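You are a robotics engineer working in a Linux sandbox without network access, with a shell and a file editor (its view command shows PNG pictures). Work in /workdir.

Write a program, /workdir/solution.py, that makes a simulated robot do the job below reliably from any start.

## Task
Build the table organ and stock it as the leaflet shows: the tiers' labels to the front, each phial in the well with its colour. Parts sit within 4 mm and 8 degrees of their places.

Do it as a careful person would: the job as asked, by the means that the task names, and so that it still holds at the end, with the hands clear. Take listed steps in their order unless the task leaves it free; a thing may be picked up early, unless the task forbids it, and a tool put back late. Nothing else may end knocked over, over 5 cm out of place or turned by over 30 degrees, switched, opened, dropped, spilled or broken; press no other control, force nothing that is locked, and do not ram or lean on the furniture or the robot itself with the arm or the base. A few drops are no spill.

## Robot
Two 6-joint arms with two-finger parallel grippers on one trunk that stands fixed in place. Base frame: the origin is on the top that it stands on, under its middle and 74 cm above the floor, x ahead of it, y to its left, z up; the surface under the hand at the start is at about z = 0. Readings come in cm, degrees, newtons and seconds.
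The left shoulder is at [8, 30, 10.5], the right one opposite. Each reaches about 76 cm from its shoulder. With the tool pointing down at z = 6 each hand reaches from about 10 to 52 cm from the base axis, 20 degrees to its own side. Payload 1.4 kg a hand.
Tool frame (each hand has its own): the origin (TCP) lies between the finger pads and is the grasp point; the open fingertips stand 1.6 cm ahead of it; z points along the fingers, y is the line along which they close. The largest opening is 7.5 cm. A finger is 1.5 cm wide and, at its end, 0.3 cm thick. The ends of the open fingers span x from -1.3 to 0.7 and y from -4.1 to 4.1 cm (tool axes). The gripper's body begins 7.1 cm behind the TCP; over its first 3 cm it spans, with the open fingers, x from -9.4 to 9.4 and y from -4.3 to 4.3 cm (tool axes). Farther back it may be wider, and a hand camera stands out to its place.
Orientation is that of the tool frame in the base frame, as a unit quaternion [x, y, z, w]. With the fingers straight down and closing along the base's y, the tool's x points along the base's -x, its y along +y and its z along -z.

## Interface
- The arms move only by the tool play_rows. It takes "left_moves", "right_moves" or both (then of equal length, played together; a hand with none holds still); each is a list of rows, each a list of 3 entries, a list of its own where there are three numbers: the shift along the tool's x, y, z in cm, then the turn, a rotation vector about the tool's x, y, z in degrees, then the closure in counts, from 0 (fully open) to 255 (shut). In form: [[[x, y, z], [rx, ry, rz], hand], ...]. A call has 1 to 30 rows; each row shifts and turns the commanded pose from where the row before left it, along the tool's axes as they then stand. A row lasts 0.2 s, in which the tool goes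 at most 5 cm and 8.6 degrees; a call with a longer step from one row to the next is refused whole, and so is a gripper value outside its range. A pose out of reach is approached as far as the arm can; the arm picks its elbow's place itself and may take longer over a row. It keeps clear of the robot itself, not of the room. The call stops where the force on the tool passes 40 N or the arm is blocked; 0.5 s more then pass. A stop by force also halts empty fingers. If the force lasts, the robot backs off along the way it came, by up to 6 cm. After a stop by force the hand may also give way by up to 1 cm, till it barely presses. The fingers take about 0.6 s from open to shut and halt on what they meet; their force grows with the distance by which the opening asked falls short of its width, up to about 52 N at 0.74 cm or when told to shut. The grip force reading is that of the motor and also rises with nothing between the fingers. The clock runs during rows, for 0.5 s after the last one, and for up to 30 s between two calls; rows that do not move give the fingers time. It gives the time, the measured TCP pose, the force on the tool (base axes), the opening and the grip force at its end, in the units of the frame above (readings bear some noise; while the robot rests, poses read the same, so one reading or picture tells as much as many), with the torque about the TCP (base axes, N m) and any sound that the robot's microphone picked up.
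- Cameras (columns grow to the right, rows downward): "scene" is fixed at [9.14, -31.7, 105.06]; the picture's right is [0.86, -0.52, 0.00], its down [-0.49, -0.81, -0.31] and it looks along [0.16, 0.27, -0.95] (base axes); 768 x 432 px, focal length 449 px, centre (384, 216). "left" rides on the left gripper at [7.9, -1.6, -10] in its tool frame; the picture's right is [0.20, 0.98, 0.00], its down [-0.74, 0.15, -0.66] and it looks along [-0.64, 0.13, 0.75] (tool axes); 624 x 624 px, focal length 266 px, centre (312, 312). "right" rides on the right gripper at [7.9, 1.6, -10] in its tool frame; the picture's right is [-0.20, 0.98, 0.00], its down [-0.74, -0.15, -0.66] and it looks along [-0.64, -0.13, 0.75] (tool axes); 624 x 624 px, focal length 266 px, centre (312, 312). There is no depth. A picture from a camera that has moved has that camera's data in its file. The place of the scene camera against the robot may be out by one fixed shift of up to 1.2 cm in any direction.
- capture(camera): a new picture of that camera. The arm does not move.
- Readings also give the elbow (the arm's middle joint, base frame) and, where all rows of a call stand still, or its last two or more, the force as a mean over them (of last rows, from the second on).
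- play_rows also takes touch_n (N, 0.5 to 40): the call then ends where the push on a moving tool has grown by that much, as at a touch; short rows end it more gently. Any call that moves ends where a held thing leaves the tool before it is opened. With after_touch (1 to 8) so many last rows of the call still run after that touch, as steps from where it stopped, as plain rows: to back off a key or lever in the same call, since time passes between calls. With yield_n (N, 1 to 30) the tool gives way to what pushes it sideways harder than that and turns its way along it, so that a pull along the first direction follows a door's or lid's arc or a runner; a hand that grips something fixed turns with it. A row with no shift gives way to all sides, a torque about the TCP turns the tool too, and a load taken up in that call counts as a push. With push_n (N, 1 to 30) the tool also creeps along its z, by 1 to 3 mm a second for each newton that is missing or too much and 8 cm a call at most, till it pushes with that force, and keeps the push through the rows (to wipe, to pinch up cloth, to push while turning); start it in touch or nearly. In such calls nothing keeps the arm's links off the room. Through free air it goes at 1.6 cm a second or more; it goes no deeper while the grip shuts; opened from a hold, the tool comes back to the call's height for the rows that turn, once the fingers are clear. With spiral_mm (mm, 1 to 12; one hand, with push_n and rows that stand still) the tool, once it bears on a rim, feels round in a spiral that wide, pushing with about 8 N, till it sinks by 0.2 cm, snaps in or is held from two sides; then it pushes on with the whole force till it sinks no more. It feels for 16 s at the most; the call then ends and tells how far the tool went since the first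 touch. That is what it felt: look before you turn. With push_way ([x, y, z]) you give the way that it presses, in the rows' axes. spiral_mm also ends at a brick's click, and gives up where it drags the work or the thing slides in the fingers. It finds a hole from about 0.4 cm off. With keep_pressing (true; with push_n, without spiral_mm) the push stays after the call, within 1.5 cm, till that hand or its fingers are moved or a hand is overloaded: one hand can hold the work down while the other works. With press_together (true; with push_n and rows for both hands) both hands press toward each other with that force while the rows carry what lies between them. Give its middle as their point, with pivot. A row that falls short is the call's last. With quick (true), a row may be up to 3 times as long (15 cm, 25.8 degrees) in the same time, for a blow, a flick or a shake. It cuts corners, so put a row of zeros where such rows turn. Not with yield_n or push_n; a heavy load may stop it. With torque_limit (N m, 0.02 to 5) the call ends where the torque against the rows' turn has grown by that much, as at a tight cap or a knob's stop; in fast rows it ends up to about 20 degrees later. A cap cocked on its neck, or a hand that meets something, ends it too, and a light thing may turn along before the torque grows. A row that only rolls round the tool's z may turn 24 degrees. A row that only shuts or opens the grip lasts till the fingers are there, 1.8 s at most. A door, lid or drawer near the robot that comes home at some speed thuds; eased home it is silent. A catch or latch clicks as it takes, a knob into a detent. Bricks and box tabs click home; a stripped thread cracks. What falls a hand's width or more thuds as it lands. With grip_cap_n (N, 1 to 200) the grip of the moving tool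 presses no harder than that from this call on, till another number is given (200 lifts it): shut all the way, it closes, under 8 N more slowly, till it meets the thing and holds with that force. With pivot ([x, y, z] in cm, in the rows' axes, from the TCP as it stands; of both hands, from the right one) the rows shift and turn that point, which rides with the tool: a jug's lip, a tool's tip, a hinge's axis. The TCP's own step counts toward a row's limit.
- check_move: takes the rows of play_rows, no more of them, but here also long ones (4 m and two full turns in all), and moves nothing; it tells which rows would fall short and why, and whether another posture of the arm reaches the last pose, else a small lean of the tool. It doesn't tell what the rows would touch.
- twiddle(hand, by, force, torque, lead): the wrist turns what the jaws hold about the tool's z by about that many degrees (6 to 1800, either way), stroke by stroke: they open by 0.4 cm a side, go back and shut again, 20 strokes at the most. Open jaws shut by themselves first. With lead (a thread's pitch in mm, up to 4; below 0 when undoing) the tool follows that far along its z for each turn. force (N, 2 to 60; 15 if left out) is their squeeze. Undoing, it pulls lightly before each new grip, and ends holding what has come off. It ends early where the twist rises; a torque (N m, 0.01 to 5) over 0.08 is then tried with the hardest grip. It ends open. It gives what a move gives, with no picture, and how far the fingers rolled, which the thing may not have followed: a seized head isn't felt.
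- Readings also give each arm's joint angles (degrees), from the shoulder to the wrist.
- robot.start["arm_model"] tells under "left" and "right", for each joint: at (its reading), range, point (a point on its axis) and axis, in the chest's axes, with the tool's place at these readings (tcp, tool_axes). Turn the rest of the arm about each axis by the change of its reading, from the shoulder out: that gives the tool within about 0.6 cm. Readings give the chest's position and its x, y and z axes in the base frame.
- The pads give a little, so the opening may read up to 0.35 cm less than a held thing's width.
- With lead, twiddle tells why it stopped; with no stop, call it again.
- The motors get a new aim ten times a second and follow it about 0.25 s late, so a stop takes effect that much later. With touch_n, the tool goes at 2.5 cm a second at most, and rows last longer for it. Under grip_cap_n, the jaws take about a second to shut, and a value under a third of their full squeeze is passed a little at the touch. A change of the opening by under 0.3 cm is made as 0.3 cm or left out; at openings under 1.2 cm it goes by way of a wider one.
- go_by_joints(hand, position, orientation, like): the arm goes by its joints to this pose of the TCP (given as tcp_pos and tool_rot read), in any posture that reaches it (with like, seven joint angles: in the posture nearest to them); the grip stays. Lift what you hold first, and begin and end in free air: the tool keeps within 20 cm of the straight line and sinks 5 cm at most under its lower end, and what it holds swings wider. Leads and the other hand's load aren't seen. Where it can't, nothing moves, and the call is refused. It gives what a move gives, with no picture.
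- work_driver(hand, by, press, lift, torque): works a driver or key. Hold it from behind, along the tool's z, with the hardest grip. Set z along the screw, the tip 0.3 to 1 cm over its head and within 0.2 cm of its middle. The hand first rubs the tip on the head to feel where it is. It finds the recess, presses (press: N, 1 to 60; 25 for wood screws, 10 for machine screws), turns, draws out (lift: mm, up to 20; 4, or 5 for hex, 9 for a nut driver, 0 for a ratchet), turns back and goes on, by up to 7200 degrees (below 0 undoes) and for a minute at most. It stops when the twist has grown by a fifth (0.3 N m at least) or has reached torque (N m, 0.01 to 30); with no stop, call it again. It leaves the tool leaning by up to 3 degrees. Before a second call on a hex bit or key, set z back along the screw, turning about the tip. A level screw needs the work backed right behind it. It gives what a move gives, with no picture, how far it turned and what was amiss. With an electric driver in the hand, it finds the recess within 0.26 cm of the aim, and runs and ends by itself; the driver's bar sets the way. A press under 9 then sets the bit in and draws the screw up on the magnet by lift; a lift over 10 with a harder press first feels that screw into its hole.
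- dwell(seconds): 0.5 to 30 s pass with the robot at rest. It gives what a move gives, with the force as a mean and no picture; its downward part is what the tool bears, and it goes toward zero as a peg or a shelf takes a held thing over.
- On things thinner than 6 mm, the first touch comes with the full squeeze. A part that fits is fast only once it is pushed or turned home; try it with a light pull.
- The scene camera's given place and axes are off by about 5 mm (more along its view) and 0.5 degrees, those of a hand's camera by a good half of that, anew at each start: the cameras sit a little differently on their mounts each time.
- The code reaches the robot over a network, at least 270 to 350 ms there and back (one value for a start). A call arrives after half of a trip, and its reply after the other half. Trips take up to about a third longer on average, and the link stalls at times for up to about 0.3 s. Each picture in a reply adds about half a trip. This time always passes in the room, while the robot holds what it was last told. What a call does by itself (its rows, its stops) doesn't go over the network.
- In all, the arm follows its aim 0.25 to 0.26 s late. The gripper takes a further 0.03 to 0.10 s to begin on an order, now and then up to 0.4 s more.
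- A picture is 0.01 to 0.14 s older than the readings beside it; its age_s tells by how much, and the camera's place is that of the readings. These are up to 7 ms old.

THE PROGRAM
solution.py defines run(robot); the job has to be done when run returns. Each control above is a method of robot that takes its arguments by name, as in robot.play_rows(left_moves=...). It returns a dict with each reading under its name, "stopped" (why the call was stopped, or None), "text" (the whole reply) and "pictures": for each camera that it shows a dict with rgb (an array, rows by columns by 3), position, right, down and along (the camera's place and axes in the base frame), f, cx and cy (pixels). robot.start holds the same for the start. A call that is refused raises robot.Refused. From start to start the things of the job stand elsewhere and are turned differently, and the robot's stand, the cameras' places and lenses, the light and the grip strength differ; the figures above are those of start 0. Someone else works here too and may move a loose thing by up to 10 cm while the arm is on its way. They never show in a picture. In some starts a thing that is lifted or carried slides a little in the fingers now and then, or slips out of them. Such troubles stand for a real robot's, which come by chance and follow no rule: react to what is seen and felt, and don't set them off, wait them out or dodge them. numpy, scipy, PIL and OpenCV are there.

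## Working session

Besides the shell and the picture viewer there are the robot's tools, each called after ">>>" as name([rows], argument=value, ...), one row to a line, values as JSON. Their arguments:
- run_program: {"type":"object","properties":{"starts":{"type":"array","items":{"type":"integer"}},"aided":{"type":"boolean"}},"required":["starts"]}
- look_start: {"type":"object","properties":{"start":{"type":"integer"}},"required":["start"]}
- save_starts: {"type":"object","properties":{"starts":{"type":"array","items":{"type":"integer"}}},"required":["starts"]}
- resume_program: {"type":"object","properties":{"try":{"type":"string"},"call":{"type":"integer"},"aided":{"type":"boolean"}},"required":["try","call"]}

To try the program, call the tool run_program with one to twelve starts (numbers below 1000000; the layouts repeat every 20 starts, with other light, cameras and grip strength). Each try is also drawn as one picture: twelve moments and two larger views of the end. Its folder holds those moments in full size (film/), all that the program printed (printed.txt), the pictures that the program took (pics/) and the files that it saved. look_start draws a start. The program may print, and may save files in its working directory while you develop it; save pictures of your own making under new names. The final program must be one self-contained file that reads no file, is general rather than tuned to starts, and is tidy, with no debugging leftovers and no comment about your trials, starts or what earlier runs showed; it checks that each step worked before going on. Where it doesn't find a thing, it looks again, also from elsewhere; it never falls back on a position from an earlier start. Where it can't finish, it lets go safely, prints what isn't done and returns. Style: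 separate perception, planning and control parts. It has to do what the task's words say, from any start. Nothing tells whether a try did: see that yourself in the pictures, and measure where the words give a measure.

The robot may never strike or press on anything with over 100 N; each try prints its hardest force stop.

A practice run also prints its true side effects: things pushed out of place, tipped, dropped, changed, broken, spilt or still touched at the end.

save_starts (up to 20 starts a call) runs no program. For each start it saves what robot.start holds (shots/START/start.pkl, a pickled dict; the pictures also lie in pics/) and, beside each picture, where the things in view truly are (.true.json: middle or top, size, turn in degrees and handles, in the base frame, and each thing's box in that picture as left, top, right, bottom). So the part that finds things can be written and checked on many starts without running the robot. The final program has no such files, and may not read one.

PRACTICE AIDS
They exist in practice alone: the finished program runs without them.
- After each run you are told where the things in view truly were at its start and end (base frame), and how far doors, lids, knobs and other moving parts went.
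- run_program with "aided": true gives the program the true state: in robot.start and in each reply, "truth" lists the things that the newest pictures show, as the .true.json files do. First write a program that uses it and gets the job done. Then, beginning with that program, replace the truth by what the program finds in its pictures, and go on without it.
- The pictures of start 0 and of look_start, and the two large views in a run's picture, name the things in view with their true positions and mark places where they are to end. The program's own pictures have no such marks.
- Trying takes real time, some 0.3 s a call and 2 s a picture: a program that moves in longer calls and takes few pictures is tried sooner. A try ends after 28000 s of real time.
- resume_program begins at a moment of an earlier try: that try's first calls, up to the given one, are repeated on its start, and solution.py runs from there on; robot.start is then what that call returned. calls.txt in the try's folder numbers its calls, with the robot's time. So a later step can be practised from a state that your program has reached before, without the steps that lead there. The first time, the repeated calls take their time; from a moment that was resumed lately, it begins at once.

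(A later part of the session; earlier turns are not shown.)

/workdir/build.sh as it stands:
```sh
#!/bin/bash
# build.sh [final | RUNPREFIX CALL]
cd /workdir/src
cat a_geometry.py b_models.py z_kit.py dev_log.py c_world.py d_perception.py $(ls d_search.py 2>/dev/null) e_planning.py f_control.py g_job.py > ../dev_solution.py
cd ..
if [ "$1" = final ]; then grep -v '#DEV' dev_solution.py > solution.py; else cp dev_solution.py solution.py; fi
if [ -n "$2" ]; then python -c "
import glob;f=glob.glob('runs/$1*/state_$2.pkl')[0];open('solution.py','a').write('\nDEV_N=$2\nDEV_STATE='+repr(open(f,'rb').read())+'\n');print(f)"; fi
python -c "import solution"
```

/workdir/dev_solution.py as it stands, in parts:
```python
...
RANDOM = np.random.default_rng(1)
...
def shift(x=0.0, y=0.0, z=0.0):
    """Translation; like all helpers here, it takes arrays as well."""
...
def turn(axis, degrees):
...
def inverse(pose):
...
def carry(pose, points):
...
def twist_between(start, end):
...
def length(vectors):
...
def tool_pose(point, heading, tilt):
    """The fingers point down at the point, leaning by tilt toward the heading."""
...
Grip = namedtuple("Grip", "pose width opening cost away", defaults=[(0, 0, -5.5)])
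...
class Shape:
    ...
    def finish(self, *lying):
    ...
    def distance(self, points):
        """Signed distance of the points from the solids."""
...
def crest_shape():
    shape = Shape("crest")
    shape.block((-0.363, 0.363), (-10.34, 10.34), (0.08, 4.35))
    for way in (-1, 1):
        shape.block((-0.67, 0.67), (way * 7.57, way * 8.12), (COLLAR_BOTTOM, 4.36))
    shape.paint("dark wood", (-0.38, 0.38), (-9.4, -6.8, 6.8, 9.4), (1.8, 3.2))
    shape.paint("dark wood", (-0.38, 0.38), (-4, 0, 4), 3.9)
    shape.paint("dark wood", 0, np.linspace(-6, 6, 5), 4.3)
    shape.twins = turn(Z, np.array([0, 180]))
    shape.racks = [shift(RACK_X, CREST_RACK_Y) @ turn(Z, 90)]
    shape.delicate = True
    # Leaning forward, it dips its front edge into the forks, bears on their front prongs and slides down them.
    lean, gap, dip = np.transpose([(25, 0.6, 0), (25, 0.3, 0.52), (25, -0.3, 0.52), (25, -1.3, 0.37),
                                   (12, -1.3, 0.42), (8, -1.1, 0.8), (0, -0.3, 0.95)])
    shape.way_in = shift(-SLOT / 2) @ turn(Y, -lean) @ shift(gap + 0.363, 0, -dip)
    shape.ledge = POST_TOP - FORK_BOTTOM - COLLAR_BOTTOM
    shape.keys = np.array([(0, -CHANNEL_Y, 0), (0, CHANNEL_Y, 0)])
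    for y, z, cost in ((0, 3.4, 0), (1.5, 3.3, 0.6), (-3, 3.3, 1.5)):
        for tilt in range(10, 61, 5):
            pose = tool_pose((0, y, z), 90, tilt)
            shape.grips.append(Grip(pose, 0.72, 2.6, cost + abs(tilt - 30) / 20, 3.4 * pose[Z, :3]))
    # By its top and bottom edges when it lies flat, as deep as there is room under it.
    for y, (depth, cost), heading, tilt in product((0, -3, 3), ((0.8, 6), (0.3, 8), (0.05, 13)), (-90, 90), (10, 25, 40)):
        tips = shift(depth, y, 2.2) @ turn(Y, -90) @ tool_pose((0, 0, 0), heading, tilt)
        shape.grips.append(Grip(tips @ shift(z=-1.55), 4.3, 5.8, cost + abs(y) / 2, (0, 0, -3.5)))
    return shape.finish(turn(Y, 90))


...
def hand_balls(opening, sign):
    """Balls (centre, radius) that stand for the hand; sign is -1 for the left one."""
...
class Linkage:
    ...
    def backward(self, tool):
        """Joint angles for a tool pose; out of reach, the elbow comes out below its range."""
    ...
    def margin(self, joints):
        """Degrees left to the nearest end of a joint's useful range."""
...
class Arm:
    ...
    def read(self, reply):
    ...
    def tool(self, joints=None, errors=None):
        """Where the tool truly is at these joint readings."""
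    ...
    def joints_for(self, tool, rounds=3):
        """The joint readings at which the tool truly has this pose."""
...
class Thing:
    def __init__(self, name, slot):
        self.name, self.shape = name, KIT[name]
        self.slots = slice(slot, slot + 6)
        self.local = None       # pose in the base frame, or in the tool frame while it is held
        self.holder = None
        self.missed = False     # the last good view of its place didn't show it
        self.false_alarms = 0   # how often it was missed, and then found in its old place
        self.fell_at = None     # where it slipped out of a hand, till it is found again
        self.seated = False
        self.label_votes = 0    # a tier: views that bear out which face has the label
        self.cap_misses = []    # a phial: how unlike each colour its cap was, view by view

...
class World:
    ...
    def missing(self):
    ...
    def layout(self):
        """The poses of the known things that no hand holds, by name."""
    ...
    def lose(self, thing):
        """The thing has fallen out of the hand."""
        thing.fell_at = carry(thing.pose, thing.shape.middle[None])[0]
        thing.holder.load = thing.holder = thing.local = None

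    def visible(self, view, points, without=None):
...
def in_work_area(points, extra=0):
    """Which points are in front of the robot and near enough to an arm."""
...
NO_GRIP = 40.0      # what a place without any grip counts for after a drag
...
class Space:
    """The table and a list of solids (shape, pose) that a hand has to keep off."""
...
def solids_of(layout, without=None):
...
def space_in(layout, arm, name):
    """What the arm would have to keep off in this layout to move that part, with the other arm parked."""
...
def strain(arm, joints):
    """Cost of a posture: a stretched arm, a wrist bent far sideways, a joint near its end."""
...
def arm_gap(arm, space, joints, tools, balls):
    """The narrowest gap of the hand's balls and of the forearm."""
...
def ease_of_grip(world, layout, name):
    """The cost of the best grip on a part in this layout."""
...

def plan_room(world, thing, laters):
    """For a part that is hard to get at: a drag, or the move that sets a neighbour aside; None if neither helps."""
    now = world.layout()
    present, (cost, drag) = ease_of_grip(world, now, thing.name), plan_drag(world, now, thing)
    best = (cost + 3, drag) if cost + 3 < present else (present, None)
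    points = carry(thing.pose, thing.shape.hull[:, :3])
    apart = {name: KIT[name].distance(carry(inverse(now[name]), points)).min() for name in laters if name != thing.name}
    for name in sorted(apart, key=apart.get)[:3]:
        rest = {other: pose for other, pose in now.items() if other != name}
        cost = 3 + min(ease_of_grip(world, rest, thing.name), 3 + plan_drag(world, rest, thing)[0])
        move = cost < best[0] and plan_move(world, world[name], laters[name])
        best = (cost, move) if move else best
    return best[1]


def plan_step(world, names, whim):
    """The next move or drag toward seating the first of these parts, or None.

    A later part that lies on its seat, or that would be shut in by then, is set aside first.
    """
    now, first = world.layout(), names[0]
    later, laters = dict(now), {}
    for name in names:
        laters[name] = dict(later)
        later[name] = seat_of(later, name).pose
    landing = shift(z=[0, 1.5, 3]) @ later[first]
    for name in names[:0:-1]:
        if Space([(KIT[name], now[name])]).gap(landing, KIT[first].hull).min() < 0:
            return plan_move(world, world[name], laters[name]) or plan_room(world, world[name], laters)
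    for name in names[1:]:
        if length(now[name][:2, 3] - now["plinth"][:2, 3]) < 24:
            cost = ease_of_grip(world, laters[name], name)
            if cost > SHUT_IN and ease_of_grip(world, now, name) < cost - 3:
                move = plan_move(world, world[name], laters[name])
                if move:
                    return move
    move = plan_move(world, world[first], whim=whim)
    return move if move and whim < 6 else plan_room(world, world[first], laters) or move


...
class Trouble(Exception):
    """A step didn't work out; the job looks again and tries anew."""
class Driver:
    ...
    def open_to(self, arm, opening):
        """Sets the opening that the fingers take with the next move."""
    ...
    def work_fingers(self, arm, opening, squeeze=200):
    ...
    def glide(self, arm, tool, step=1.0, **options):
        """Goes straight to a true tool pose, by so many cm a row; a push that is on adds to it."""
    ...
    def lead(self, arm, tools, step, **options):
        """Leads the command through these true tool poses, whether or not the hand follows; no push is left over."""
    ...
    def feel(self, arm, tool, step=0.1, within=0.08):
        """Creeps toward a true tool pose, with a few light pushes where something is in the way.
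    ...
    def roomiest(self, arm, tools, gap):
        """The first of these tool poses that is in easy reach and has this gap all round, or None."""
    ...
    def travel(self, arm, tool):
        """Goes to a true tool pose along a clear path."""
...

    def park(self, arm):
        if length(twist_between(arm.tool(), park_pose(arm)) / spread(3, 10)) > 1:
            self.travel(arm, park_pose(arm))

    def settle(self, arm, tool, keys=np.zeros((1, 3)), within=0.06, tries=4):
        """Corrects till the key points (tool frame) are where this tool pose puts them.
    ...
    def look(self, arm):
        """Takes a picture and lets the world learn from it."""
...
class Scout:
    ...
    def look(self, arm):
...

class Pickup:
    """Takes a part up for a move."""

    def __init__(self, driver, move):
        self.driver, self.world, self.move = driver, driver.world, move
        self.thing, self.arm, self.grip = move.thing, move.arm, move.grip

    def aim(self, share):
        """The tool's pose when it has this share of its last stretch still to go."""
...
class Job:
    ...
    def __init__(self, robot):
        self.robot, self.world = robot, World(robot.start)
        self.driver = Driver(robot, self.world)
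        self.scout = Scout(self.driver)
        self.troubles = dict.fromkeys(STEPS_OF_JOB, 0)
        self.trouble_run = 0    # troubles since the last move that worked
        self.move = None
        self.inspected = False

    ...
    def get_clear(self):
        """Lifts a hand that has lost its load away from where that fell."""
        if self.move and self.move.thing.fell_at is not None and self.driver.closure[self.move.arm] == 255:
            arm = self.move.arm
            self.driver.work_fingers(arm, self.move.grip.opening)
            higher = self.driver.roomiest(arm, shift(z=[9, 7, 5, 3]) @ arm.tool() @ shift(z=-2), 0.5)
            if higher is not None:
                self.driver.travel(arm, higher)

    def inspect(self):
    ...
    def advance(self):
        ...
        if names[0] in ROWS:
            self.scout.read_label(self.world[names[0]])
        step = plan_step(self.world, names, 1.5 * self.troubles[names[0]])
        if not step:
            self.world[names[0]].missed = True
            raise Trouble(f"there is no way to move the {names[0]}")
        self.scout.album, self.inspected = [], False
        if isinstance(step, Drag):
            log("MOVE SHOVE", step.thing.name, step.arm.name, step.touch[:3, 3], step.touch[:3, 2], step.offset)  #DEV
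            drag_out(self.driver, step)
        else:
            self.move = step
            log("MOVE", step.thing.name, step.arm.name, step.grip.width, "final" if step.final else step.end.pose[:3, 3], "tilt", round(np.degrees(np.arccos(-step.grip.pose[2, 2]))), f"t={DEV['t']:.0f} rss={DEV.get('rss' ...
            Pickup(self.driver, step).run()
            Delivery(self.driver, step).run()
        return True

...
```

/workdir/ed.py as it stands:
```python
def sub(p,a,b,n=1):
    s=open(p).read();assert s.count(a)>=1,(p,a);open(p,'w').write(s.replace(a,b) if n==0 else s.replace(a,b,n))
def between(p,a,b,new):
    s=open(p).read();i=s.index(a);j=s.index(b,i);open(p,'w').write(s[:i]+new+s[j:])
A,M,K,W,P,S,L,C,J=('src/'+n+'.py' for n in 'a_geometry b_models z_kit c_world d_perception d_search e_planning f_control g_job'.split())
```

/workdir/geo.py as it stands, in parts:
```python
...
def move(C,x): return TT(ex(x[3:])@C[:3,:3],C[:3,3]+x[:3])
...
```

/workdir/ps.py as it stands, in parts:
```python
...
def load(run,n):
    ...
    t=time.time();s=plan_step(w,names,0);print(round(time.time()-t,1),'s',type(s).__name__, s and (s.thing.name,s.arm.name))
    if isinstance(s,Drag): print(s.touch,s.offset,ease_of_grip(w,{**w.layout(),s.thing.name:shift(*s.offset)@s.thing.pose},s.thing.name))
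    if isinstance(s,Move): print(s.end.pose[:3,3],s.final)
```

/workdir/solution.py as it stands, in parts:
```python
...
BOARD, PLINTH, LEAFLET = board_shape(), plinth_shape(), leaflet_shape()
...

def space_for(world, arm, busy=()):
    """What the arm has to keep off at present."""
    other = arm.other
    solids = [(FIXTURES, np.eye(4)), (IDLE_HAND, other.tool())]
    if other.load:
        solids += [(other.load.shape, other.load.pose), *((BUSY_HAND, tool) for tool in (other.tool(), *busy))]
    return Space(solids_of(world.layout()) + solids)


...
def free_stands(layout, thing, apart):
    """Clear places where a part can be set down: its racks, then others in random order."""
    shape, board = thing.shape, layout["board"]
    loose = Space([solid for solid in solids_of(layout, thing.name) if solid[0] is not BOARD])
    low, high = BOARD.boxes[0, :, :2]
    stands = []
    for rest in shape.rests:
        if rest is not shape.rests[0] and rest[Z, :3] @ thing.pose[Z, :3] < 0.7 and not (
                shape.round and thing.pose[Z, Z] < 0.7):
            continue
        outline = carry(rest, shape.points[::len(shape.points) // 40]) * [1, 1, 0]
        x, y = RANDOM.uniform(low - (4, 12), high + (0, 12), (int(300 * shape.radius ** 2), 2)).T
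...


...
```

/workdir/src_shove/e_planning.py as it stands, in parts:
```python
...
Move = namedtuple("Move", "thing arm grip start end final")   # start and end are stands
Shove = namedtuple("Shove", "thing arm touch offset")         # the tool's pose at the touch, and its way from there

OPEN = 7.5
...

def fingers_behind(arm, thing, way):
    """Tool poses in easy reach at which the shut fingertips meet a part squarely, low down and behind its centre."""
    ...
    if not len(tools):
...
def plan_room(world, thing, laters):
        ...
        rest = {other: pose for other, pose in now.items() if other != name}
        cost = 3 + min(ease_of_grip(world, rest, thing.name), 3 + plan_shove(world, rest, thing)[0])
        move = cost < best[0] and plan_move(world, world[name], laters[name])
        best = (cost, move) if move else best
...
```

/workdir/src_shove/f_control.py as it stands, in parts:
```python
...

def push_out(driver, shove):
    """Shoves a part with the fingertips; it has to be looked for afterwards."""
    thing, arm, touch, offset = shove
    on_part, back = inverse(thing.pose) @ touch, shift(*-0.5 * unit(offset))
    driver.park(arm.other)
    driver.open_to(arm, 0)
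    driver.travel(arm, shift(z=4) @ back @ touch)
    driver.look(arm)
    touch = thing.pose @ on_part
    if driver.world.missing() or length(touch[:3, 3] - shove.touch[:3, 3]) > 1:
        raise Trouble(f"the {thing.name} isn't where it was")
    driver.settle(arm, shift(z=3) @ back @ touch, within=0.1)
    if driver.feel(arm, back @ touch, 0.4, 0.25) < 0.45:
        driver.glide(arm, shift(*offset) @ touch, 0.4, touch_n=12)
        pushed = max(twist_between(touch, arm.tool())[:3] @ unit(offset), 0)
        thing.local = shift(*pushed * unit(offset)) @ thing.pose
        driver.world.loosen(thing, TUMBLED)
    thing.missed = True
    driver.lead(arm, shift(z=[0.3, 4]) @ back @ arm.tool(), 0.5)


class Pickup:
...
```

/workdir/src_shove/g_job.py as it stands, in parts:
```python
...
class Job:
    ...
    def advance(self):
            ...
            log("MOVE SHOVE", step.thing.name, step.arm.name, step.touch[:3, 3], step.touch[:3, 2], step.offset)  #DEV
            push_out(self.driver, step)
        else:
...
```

View /workdir/v/a.png

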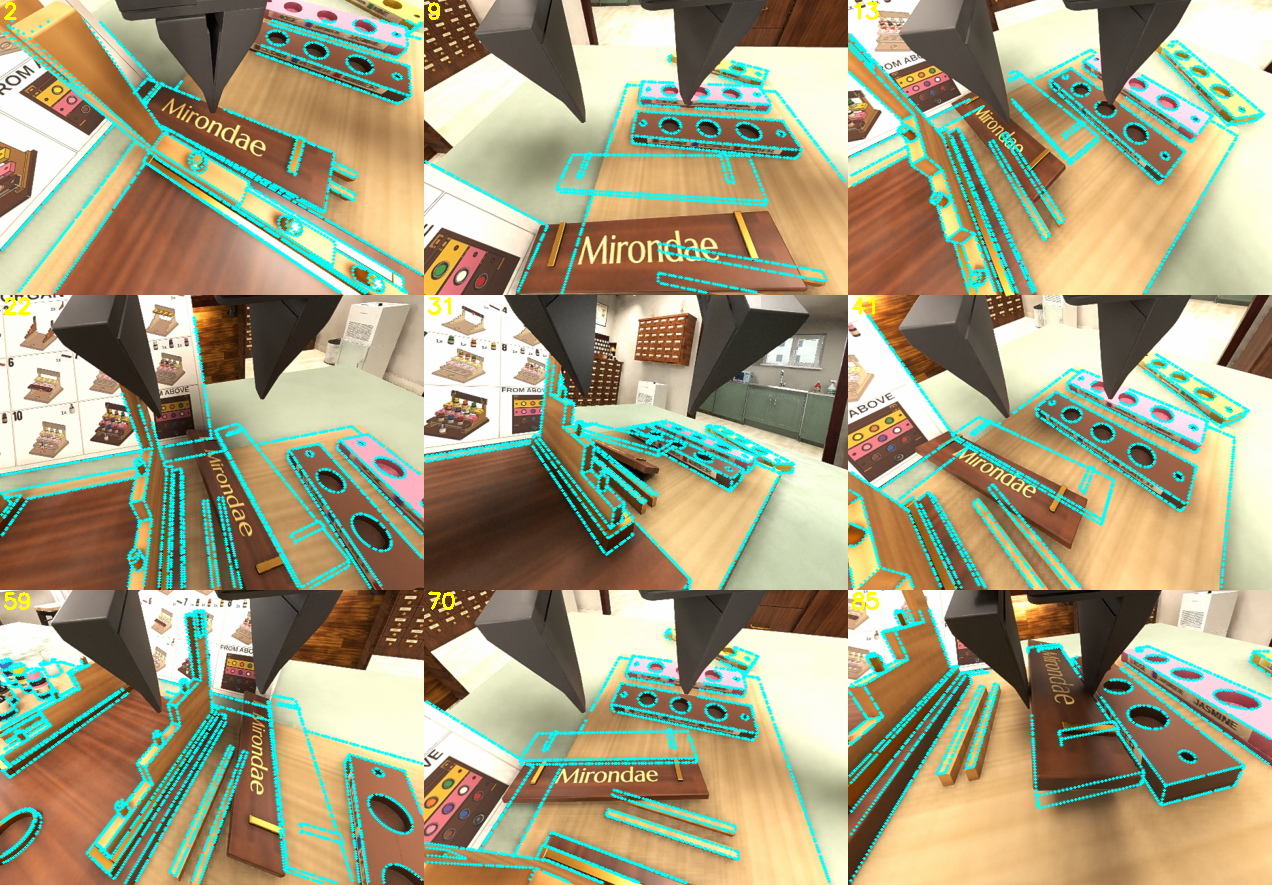

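```bash
cd /workdir && export OMP_NUM_THREADS=1 && cp src_shove/*.py src/ && sed -i 's/Drag/Shove/' ps.py && cat > /tmp/e8.py <<'E'
import sys;sys.path.insert(0,'/workdir')
from ed import *
sub(M,"product((0, -3, 3), ((0.8, 6), (0.3, 8), (0.05, 13)), (-90, 90), (10, 25, 40)):","product(range(-6, 7, 3), ((0.8, 6), (0.3, 8), (0.05, 13)),\n                                                   (-90, 90), (10, 25, 40)):")
sub(L,'''Shove = namedtuple("Shove", "thing arm touch offset")         # the tool's pose at the touch, and its way from there
''','''# The tool's pose at the touch, its way from there, and the part's pose after each cm.
Shove = namedtuple("Shove", "thing arm touch way poses")
''')
between(L,'def fingers_behind(','def plan_room','''def pushes(thing):
    """Square pushes on a part: a point low on its rim, the way, and the part's pose after each cm."""
    shape, pose = thing.shape, thing.pose
    centre = carry(pose, shape.centre[None])[0]
    points, longest = carry(pose, shape.points) - centre, pose[:3, np.ptp(shape.corners, axis=0).argmax()]
    for angle, share in product((0, 90, 180, 270), (0, -0.5, 0.5, -0.85, 0.85)):
        axes = turn(Z, np.degrees(np.arctan2(longest[Y], longest[X])) + angle)[:3, :3]
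        ahead, aside, height = (points @ axes).T
        lever = share * abs(aside).max()
        lane = abs(aside - lever) < 0.7
        rolls = shape.round and abs(longest[Z]) < 0.7 and angle % 180
        if lane.any() and not rolls and not 0 < abs(lever) < 3.5:
            rear = lane & (ahead < ahead[lane].min() + 0.4)
            rim = centre + axes @ (ahead[rear].min(), lever, height[rear].min() + 0.35)
            spin = -np.degrees(lever / (lever ** 2 + np.mean(ahead ** 2 + aside ** 2)))
            cms = np.arange(min(14, 30 / (abs(spin) + 1e-6)))
            yield rim, axes[:, X], (shift(*(rim + np.outer(cms, axes[:, X])).T) @ turn(Z, spin * cms)
                                    @ shift(*-rim) @ pose)


def fingers_behind(arm, thing, rim, way):
    """Tool poses in easy reach at which the shut fingers, coming this way, meet a part squarely."""
    count, balls = 200, hand_balls(0, arm.sign)
    tools = tool_pose(rim, RANDOM.uniform(0, 360, count), RANDOM.uniform(0, 55, count))
    tools = tools @ turn(Z, RANDOM.uniform(0, 360, count)) @ shift(z=-1.55)
    tools = tools[arm.linkage.margin(arm.linkage.backward(tools)) > 0][:40]
    tools = shift(*np.outer(way, np.arange(-4, 0.5, 0.25)))[:, None] @ tools
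    points = carry(inverse(thing.pose) @ tools, balls[:, :3])
    gaps = (thing.shape.distance(points.reshape(-1, 3)).reshape(points.shape[:-1]) - balls[:, 3]).min(-1)
    first, each = (gaps < 0.1).argmax(0), np.arange(gaps.shape[1])
    return tools[first, each][(first > 2) & (gaps[first - 3, each] > gaps[first, each] + 0.55)]


def plan_shove(world, layout, thing):
    """The cost of the shove that would bring a part to where it is easiest to grip, and that shove or None."""
    around, best = Space(solids_of(layout, thing.name)), (np.inf, None)
    for (rim, way, poses), arm in product(pushes(thing), world.arms):
        gaps = around.gap(shift(z=0.3) @ poses, thing.shape.hull)
        clear = (gaps > min(gaps[0], 0.2) - 0.25) & in_work_area(poses[:, :3, 3])
        poses, touches = poses[np.cumprod(clear) > 0][:-1], fingers_behind(arm, thing, rim, way)
        if len(poses) < 3 or not len(touches):
            continue
        stops = [shift(*-0.5 * way[:2], [4, 2, 1, 0]), shift(*np.outer(way, np.arange(len(poses))))]
        tools = np.concatenate(stops) @ touches[:, None]
        joints = arm.joints_for(tools, 1)
        gap = arm_gap(arm, space_in(layout, arm, thing.name), joints, tools, hand_balls(0, arm.sign))
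        costs = strain(arm, joints) / 2 + (np.maximum(0.9 - gap, 0) / 0.4) ** 2
        costs[(gap < 0.15) | (arm.linkage.margin(joints) < 1)] = np.inf
        costs = np.maximum.accumulate(costs, 1)[:, 4:]
        for cm in range(2, len(poses), 2):
            if costs[:, cm].min() < best[0]:
                ease = ease_of_grip(world, {**layout, thing.name: poses[cm]}, thing.name)
                shove = Shove(thing, arm, touches[costs[:, cm].argmin()], way, poses[:cm + 1])
                cost = costs[:, cm].min() + min(ease + cm / 6, NO_GRIP - cm / 2)
                best = min(best, (cost, shove), key=lambda option: option[0])
    return best


''')
between(C,'def push_out(','class Pickup','''def push_out(driver, shove):
    """Shoves a part with the fingertips; it has to be looked for afterwards."""
    thing, arm, touch, way, poses = shove
    back = shift(*-0.5 * way)
    driver.park(arm.other)
    driver.open_to(arm, 0)
    driver.travel(arm, shift(z=4) @ back @ touch)
    driver.look(arm)
    touch = thing.pose @ inverse(poses[0]) @ touch
    if driver.world.missing() or length(touch[:3, 3] - shove.touch[:3, 3]) > 1:
        raise Trouble(f"the {thing.name} isn't where it was")
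    driver.settle(arm, shift(z=3) @ back @ touch, within=0.1)
    if driver.feel(arm, back @ touch, 0.4, 0.15) < 0.3:
        driver.glide(arm, shift(*(len(poses) - 1) * way) @ touch, 0.3, touch_n=10)
        thing.local = poses[int(np.clip(twist_between(touch, arm.tool())[:3] @ way + 0.5, 0, len(poses) - 1))]
    driver.lead(arm, shift(z=[0.3, 4]) @ back @ arm.tool(), 0.5)
    driver.rise(arm)
    driver.world.lose(thing)


''')
sub(C,'''    def park(self, arm):''','''    def rise(self, arm):
        """Takes the hand up from between the things, as far as there is room."""
        higher = self.roomiest(arm, shift(z=[9, 7, 5, 3]) @ arm.tool() @ shift(z=-2), 0.5)
        if higher is not None:
            self.travel(arm, higher)

    def park(self, arm):''')
sub(J,'''            arm = self.move.arm
            self.driver.work_fingers(arm, self.move.grip.opening)
            higher = self.driver.roomiest(arm, shift(z=[9, 7, 5, 3]) @ arm.tool() @ shift(z=-2), 0.5)
            if higher is not None:
                self.driver.travel(arm, higher)
''','''            self.driver.work_fingers(self.move.arm, self.move.grip.opening)
            self.driver.rise(self.move.arm)
''')
sub(J,'''            push_out(self.driver, step)''','''            self.move = None
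            push_out(self.driver, step)''')
sub(J,"step.touch[:3, 2], step.offset)","step.touch[:3, 2], step.way, len(step.poses) - 1)")
sub(P,'''        """The thing has fallen out of the hand."""
        thing.fell_at = carry(thing.pose, thing.shape.middle[None])[0]
        thing.holder.load = thing.holder = thing.local = None
''','''        """The thing has fallen out of the hand, or has been pushed away."""
        thing.fell_at = carry(thing.pose, thing.shape.middle[None])[0]
        if thing.holder:
            thing.holder.load = None
        thing.holder, thing.local, thing.missed = None, None, False
''')
sub(W,"# where it slipped out of a hand, till","# where it was lost, till")
sub('ps.py',"print(s.touch,s.offset,ease_of_grip(w,{**w.layout(),s.thing.name:shift(*s.offset)@s.thing.pose},s.thing.name))","print(s.touch[:3,3],s.touch[:3,2],s.way,len(s.poses)-1,ease_of_grip(w,{**w.layout(),s.thing.name:s.poses[-1]},s.thing.name))")
E
python /tmp/e8.py && ./build.sh && python ps.py 026_start141:114 027_start141:171 028_start141:184 028_start141:202
```

```text
026_start141:114 ['crest', 'head tier', 'heart tier']
crest [ 39.45 -23.31   2.78] [-0.99 -0.16  0.03] [-0.16  0.01 -0.99] inf
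head tier [ 32.79 -29.3    2.04] [0. 0. 1.] [-0. -1.  0.] 1.6112283474256561
1.2 s Shove ('crest', 'right')
[ 47.18 -28.22   2.85] [ 0.04  0.03 -1.  ] [0.24 0.97 0.  ] 2 inf
027_start141:171 ['crest', 'head tier', 'heart tier']
crest [ 39.67 -21.85   2.88] [-0.99 -0.17 -0.03] [-0.17  0.03 -0.99] inf
head tier [ 28.   -57.43   0.89] [0. 0. 1.] [-0.5  -0.87  0.  ] 1.3578886939306718
2.1 s Shove ('crest', 'right')
[ 44.94 -18.83   3.43] [-0.13  0.25 -0.96] [ 0. -1.  0.] 6 4.1154641921761606
028_start141:184 ['crest', 'head tier', 'heart tier']
crest [ 39.75 -23.64   2.39] [-0.98 -0.18  0.04] [-0.17 -0.07 -0.98] 7.980018367613341
head tier [ 28.03 -57.43   0.88] [0. 0. 1.] [-0.5  -0.87  0.  ] 1.3742578138661945
4.7 s NoneType None
028_start141:202 ['crest', 'head tier', 'heart tier']
crest [ 39.89 -24.71   1.87] [-1.  0.  0.] [ 0. -0. -1.] inf
head tier [ 28.04 -57.44   0.88] [0.01 0.   1.  ] [-0.5  -0.87  0.01] 1.3984013615822597
1.6 s Shove ('crest', 'right')
[ 44.26 -20.87   3.32] [-0.02  0.33 -0.94] [ 0.2  -0.98  0.  ] 4 8.799021476643556
```

```bash
cd /workdir && export OMP_NUM_THREADS=1 && cat > /tmp/e9.py <<'E'
import sys;sys.path.insert(0,'/workdir')
from ed import *
between(M,"    for y, (depth, cost), heading, tilt in product(","    return shape.finish(turn(Y, 90))",'''    for y, heading, tilt in product(range(-6, 7, 3), (-90, 90), (10, 25, 40)):
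        for depth, cost in ((0.05, 13), (0.3, 8), (0.8, 6))[:3 if abs(y) < 6 else 1]:
            tips = shift(depth, y, 2.2) @ turn(Y, -90) @ tool_pose((0, 0, 0), heading, tilt)
            shape.grips.append(Grip(tips @ shift(z=-1.55), 4.3, 5.8, cost + abs(y) / 2, (0, 0, -3.5)))
''')
between(L,"def plan_room(","    points = carry(thing.pose, thing.shape.hull",'''def plan_room(world, thing, laters, present=np.inf):
    """A shove, or a move that sets a neighbour aside, which makes a part easier to grip than at present; or None."""
    now = world.layout()
    cost, shove = plan_shove(world, now, thing)
    best = (cost + 3, shove) if cost + 3 < present else (present, None)
''')
sub(L,'''    return move if move and whim < 6 else plan_room(world, world[first], laters) or move
''','''    if move and whim > 5:
        return plan_room(world, world[first], laters, ease_of_grip(world, now, first)) or move
    return move or plan_room(world, world[first], laters)
''')
sub(L,'''        cost = 3 + min(ease_of_grip(world, rest, thing.name), 3 + plan_shove(world, rest, thing)[0])
''','''        ease = ease_of_grip(world, rest, thing.name)
        cost = 3 + min(ease if ease < ease_of_grip(world, now, thing.name) else np.inf,
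                       3 + plan_shove(world, rest, thing)[0])
''')
E
python /tmp/e9.py && ./build.sh && python ps.py 028_start141:184;  cat > /tmp/d.py <<'E'
import sys;sys.argv=['x'];sys.path.insert(0,'/workdir')
exec(open('ps.py').read())
job=load('026_start141',114);w=job.world;thing=w['crest'];layout=w.layout();shape=thing.shape
del layout['head tier']
around = Space(solids_of(layout, thing.name));arm=w.arms[1]
for rim,way,poses in pushes(thing):
    g=around.gap(shift(z=.3)@poses,shape.hull)
    if g[:4].min()<-.25: continue
    at=fingers_behind(arm,thing,rim,way)
    tools=np.concatenate([shift(*-.5*way[:2],[4,2,1,0]),shift(*np.outer(way,np.arange(5)))])@at[:,None];joints=arm.joints_for(tools,1)
    gg=arm_gap(arm,space_in(layout,arm,'crest'),joints,tools,hand_balls(0,1))
    print(rim,way,g,'\n    ',len(at),gg[gg.min(1).argmax()],[round(ease_of_grip(w,{**layout,'crest':p},'crest'),1) for p in poses[2::2]])
for k in range(4):
    c,s=plan_shove(w,layout,thing);print(c,s and (s.touch[:3,3],s.way,len(s.poses)))
E
python /tmp/d.py
```

```text
028_start141:184 ['crest', 'head tier', 'heart tier']
crest [ 39.75 -23.64   2.39] [-0.98 -0.18  0.04] [-0.17 -0.07 -0.98] 9.91856529316438
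head tier [ 28.03 -57.43   0.88] [0. 0. 1.] [-0.5  -0.87  0.  ] 1.3742578138661945
5.3 s Move ('head tier', 'right')
[ 25.75 -57.34   0.07] False
[ 47.42 -27.44   1.3 ] [0.24 0.97 0.  ] [ 0.25  0.42  0.48  0.24 -0.23 -0.42 -0.42 -0.42] 
     23 [3.   2.21 1.36 0.82 0.93 1.17 1.23 1.23 1.23] [inf, inf, inf]
[ 49.42 -25.76   1.09] [-0.97  0.24  0.  ] [ 0.25 -0.01 -0.11 -0.11 -0.19 -0.19 -0.3  -0.21 -0.31 -0.24 -0.41 -0.41 -0.49 -0.7 ] 
     24 [ 2.08  1.24  0.84  0.59  0.71  0.81  0.81  0.65 -0.03] [inf, inf, inf, inf, inf, 9.1]
[ 39.87 -21.2    2.6 ] [-0.24 -0.97  0.  ] [ 0.25  0.04  0.02 -0.01 -0.01 -0.09 -0.11 -0.11 -0.11 -0.68 -0.68 -0.68 -0.68 -0.44] 
     30 [1.41 1.31 0.87 0.09 0.57 0.45 0.3  0.27 0.35] [6.3, 6.3, 4.1, 4.0, 8.6, 8.7]
[ 34.83 -19.98   3.44] [-0.24 -0.97  0.  ] [ 0.25  0.41  0.46  0.39  0.33  0.32  0.23 -0.01 -0.03] 
     25 [ 0.47  0.47  0.29 -0.25  0.23  0.76  1.01  0.77  0.89] [7.5, 8.3, 7.8, 3.8]
[ 44.91 -22.42   1.76] [-0.24 -0.97  0.  ] [ 0.25  0.02 -0.01 -0.09 -0.11 -0.11 -0.11 -0.15 -0.35] 
     24 [2.08 0.93 0.46 0.07 0.31 0.47 0.47 0.47 0.47] [6.3, 6.2, 6.3, 4.1]
[ 31.3  -19.12   4.04] [-0.24 -0.97  0.  ] [ 0.25  0.43  0.53  0.46  0.34  0.33  0.29 -0.01] 
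     32 [ 0.13 -0.39 -0.4  -0.4  -0.4   0.    0.33  1.22  1.47] [12.0, 8.4, 7.0]
[ 48.43 -23.27   1.18] [-0.24 -0.97  0.  ] [ 0.25  0.02 -0.01 -0.08 -0.09 -0.11 -0.16 -0.17] 
     28 [3.   2.15 1.66 1.04 1.04 1.04 1.04 1.04 1.04] [8.0, 6.3, 4.1]
39.02005328044847 (array([ 47.25, -28.17,   2.85]), array([0.24, 0.97, 0.  ]), 3)
39.08285593284903 (array([ 46.94, -28.02,   2.81]), array([0.24, 0.97, 0.  ]), 3)
39.07044556361934 (array([ 47.19, -28.46,   2.83]), array([0.24, 0.97, 0.  ]), 3)
39.17936261856415 (array([ 47.21, -27.91,   2.83]), array([0.24, 0.97, 0.  ]), 3)
```

```bash
cd /workdir && export OMP_NUM_THREADS=1 && cat > /tmp/e10.py <<'E'
import sys;sys.path.insert(0,'/workdir')
from ed import *
sub(L,'''    around, best = Space(solids_of(layout, thing.name)), (np.inf, None)
''','''    loose, board, best = loose_things(layout, thing), Space([(BOARD, layout["board"])]), (np.inf, None)
''')
sub(L,'''        gaps = around.gap(shift(z=0.3) @ poses, thing.shape.hull)
        clear = (gaps > min(gaps[0], 0.2) - 0.25) & in_work_area(poses[:, :3, 3])
''','''        gaps = loose.gap(shift(z=0.3) @ poses, thing.shape.hull)
        clear = (gaps > min(gaps[0], 0.2) - 0.25) & (board.gap(shift(z=0.6) @ poses, thing.shape.hull) > 0)
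        clear &= in_work_area(poses[:, :3, 3])
''')
sub(L,'''    loose = Space([solid for solid in solids_of(layout, thing.name) if solid[0] is not BOARD])
    low, high''','''    loose = loose_things(layout, thing)
    low, high''')
sub(L,'''def space_for(''','''def loose_things(layout, thing):
    """The table and all other things but the board."""
    return Space([solid for solid in solids_of(layout, thing.name) if solid[0] is not BOARD])


def space_for(''')
sub(L,'''        ease = ease_of_grip(world, rest, thing.name)
        cost = 3 + min(ease if ease < ease_of_grip(world, now, thing.name) else np.inf,
                       3 + plan_shove(world, rest, thing)[0])
''','''        eased = ease_of_grip(world, rest, thing.name)
        cost = 3 + min(eased if eased < ease else np.inf, 3 + plan_shove(world, rest, thing)[0])
''')
sub(L,'''def plan_room(world, thing, laters, present=np.inf):
    """A shove, or a move that sets a neighbour aside, which makes a part easier to grip than at present; or None."""
    now = world.layout()
    cost, shove = plan_shove(world, now, thing)
    best = (cost + 3, shove) if cost + 3 < present else (present, None)
''','''def plan_room(world, thing, laters, stuck=True):
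    """A shove, or a move that sets a neighbour aside, to make a part easier to grip; None if neither helps."""
    now = world.layout()
    ease, (cost, shove) = ease_of_grip(world, now, thing.name), plan_shove(world, now, thing)
    best = (cost + 3, shove) if stuck or cost + 3 < ease else (ease, None)
''')
sub(L,'''    if move and whim > 5:
        return plan_room(world, world[first], laters, ease_of_grip(world, now, first)) or move
    return move or plan_room(world, world[first], laters)
''','''    return move if move and whim < 5 else plan_room(world, world[first], laters, not move) or move
''')
E
python /tmp/e10.py && ./build.sh && python ps.py 026_start141:114 027_start141:142 027_start141:171 028_start141:184 028_start141:202 | grep -v tier.\\[ && cat >> solution.py <<'E'
DEV_DROP={'crest':(1,.15,.9)};DEV_UNTIL=['crest'];DEV_STOP=420
E
```

```text
026_start141:114 ['crest', 'head tier', 'heart tier']
crest [ 39.45 -23.31   2.78] [-0.99 -0.16  0.03] [-0.16  0.01 -0.99] inf
1.2 s Shove ('crest', 'right')
[ 47.32 -28.47   2.82] [-0.05  0.19 -0.98] [0.24 0.97 0.  ] 2 inf
027_start141:142 ['crest', 'head tier', 'heart tier']
crest [ 39.51 -23.26   2.72] [-0.99 -0.15  0.02] [-0.15  0.01 -0.99] inf
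1.7 s Shove ('crest', 'right')
[ 45.35 -21.38   3.31] [-0.06  0.16 -0.98] [-0.23 -0.97  0.  ] 4 5.940589178332308
027_start141:171 ['crest', 'head tier', 'heart tier']
crest [ 39.67 -21.85   2.88] [-0.99 -0.17 -0.03] [-0.17  0.03 -0.99] inf
1.6 s NoneType None
028_start141:184 ['crest', 'head tier', 'heart tier']
crest [ 39.75 -23.64   2.39] [-0.98 -0.18  0.04] [-0.17 -0.07 -0.98] 9.91856529316438
4.1 s Shove ('crest', 'right')
[ 30.54 -22.51   5.26] [ 0.03  0.22 -0.97] [ 0.13 -0.99  0.  ] 4 8.995533109376275
028_start141:202 ['crest', 'head tier', 'heart tier']
crest [ 39.89 -24.71   1.87] [-1.  0.  0.] [ 0. -0. -1.] inf
0.6 s NoneType None
```

```bash
cd /workdir && wc -l src/*.py && cat build.sh && ls
```

```text
   106 src/a_geometry.py
   465 src/b_models.py
    91 src/c_world.py
   552 src/d_perception.py
   250 src/d_search.py
    39 src/dev_log.py
    11 src/dev_truth.py
   443 src/e_planning.py
   491 src/f_control.py
   138 src/g_job.py
    13 src/z_kit.py
  2599 total
#!/bin/bash
# build.sh [final | RUNPREFIX CALL]
cd /workdir/src
cat a_geometry.py b_models.py z_kit.py dev_log.py c_world.py d_perception.py $(ls d_search.py 2>/dev/null) e_planning.py f_control.py g_job.py > ../dev_solution.py
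cd ..
if [ "$1" = final ]; then grep -v '#DEV' dev_solution.py > solution.py; else cp dev_solution.py solution.py; fi
if [ -n "$2" ]; then python -c "
import glob;f=glob.glob('runs/$1*/state_$2.pkl')[0];open('solution.py','a').write('\nDEV_N=$2\nDEV_STATE='+repr(open(f,'rb').read())+'\n');print(f)"; fi
python -c "import solution"
G.json
an.py
ba.py
ba2.py
build.sh
cl.py
cm.py
cs.py
d1.py
db.py
db2.py
dev_solution.py
ed.py
es.py
g1.py
g2.py
g3.py
geo.py
gp.py
hg.py
hg2.py
ke.py
ke2.py
lb.py
lf.py
lg.sh
lib0.py
m.py
mock.py
ov.py
peek.py
pics
pq.py
pq2.py
ps.py
q.py
rl.py
runs
shots
sm.sh
solution.py
src
src_011
src_012
src_016
src_021
src_022
src_025
src_shove
start0
sv.py
t1.py
ta.py
tab.py
tb.py
tf.py
tp.py
tq.py
tr.py
ts.py
tt.py
v
vw.py
ways.py
```

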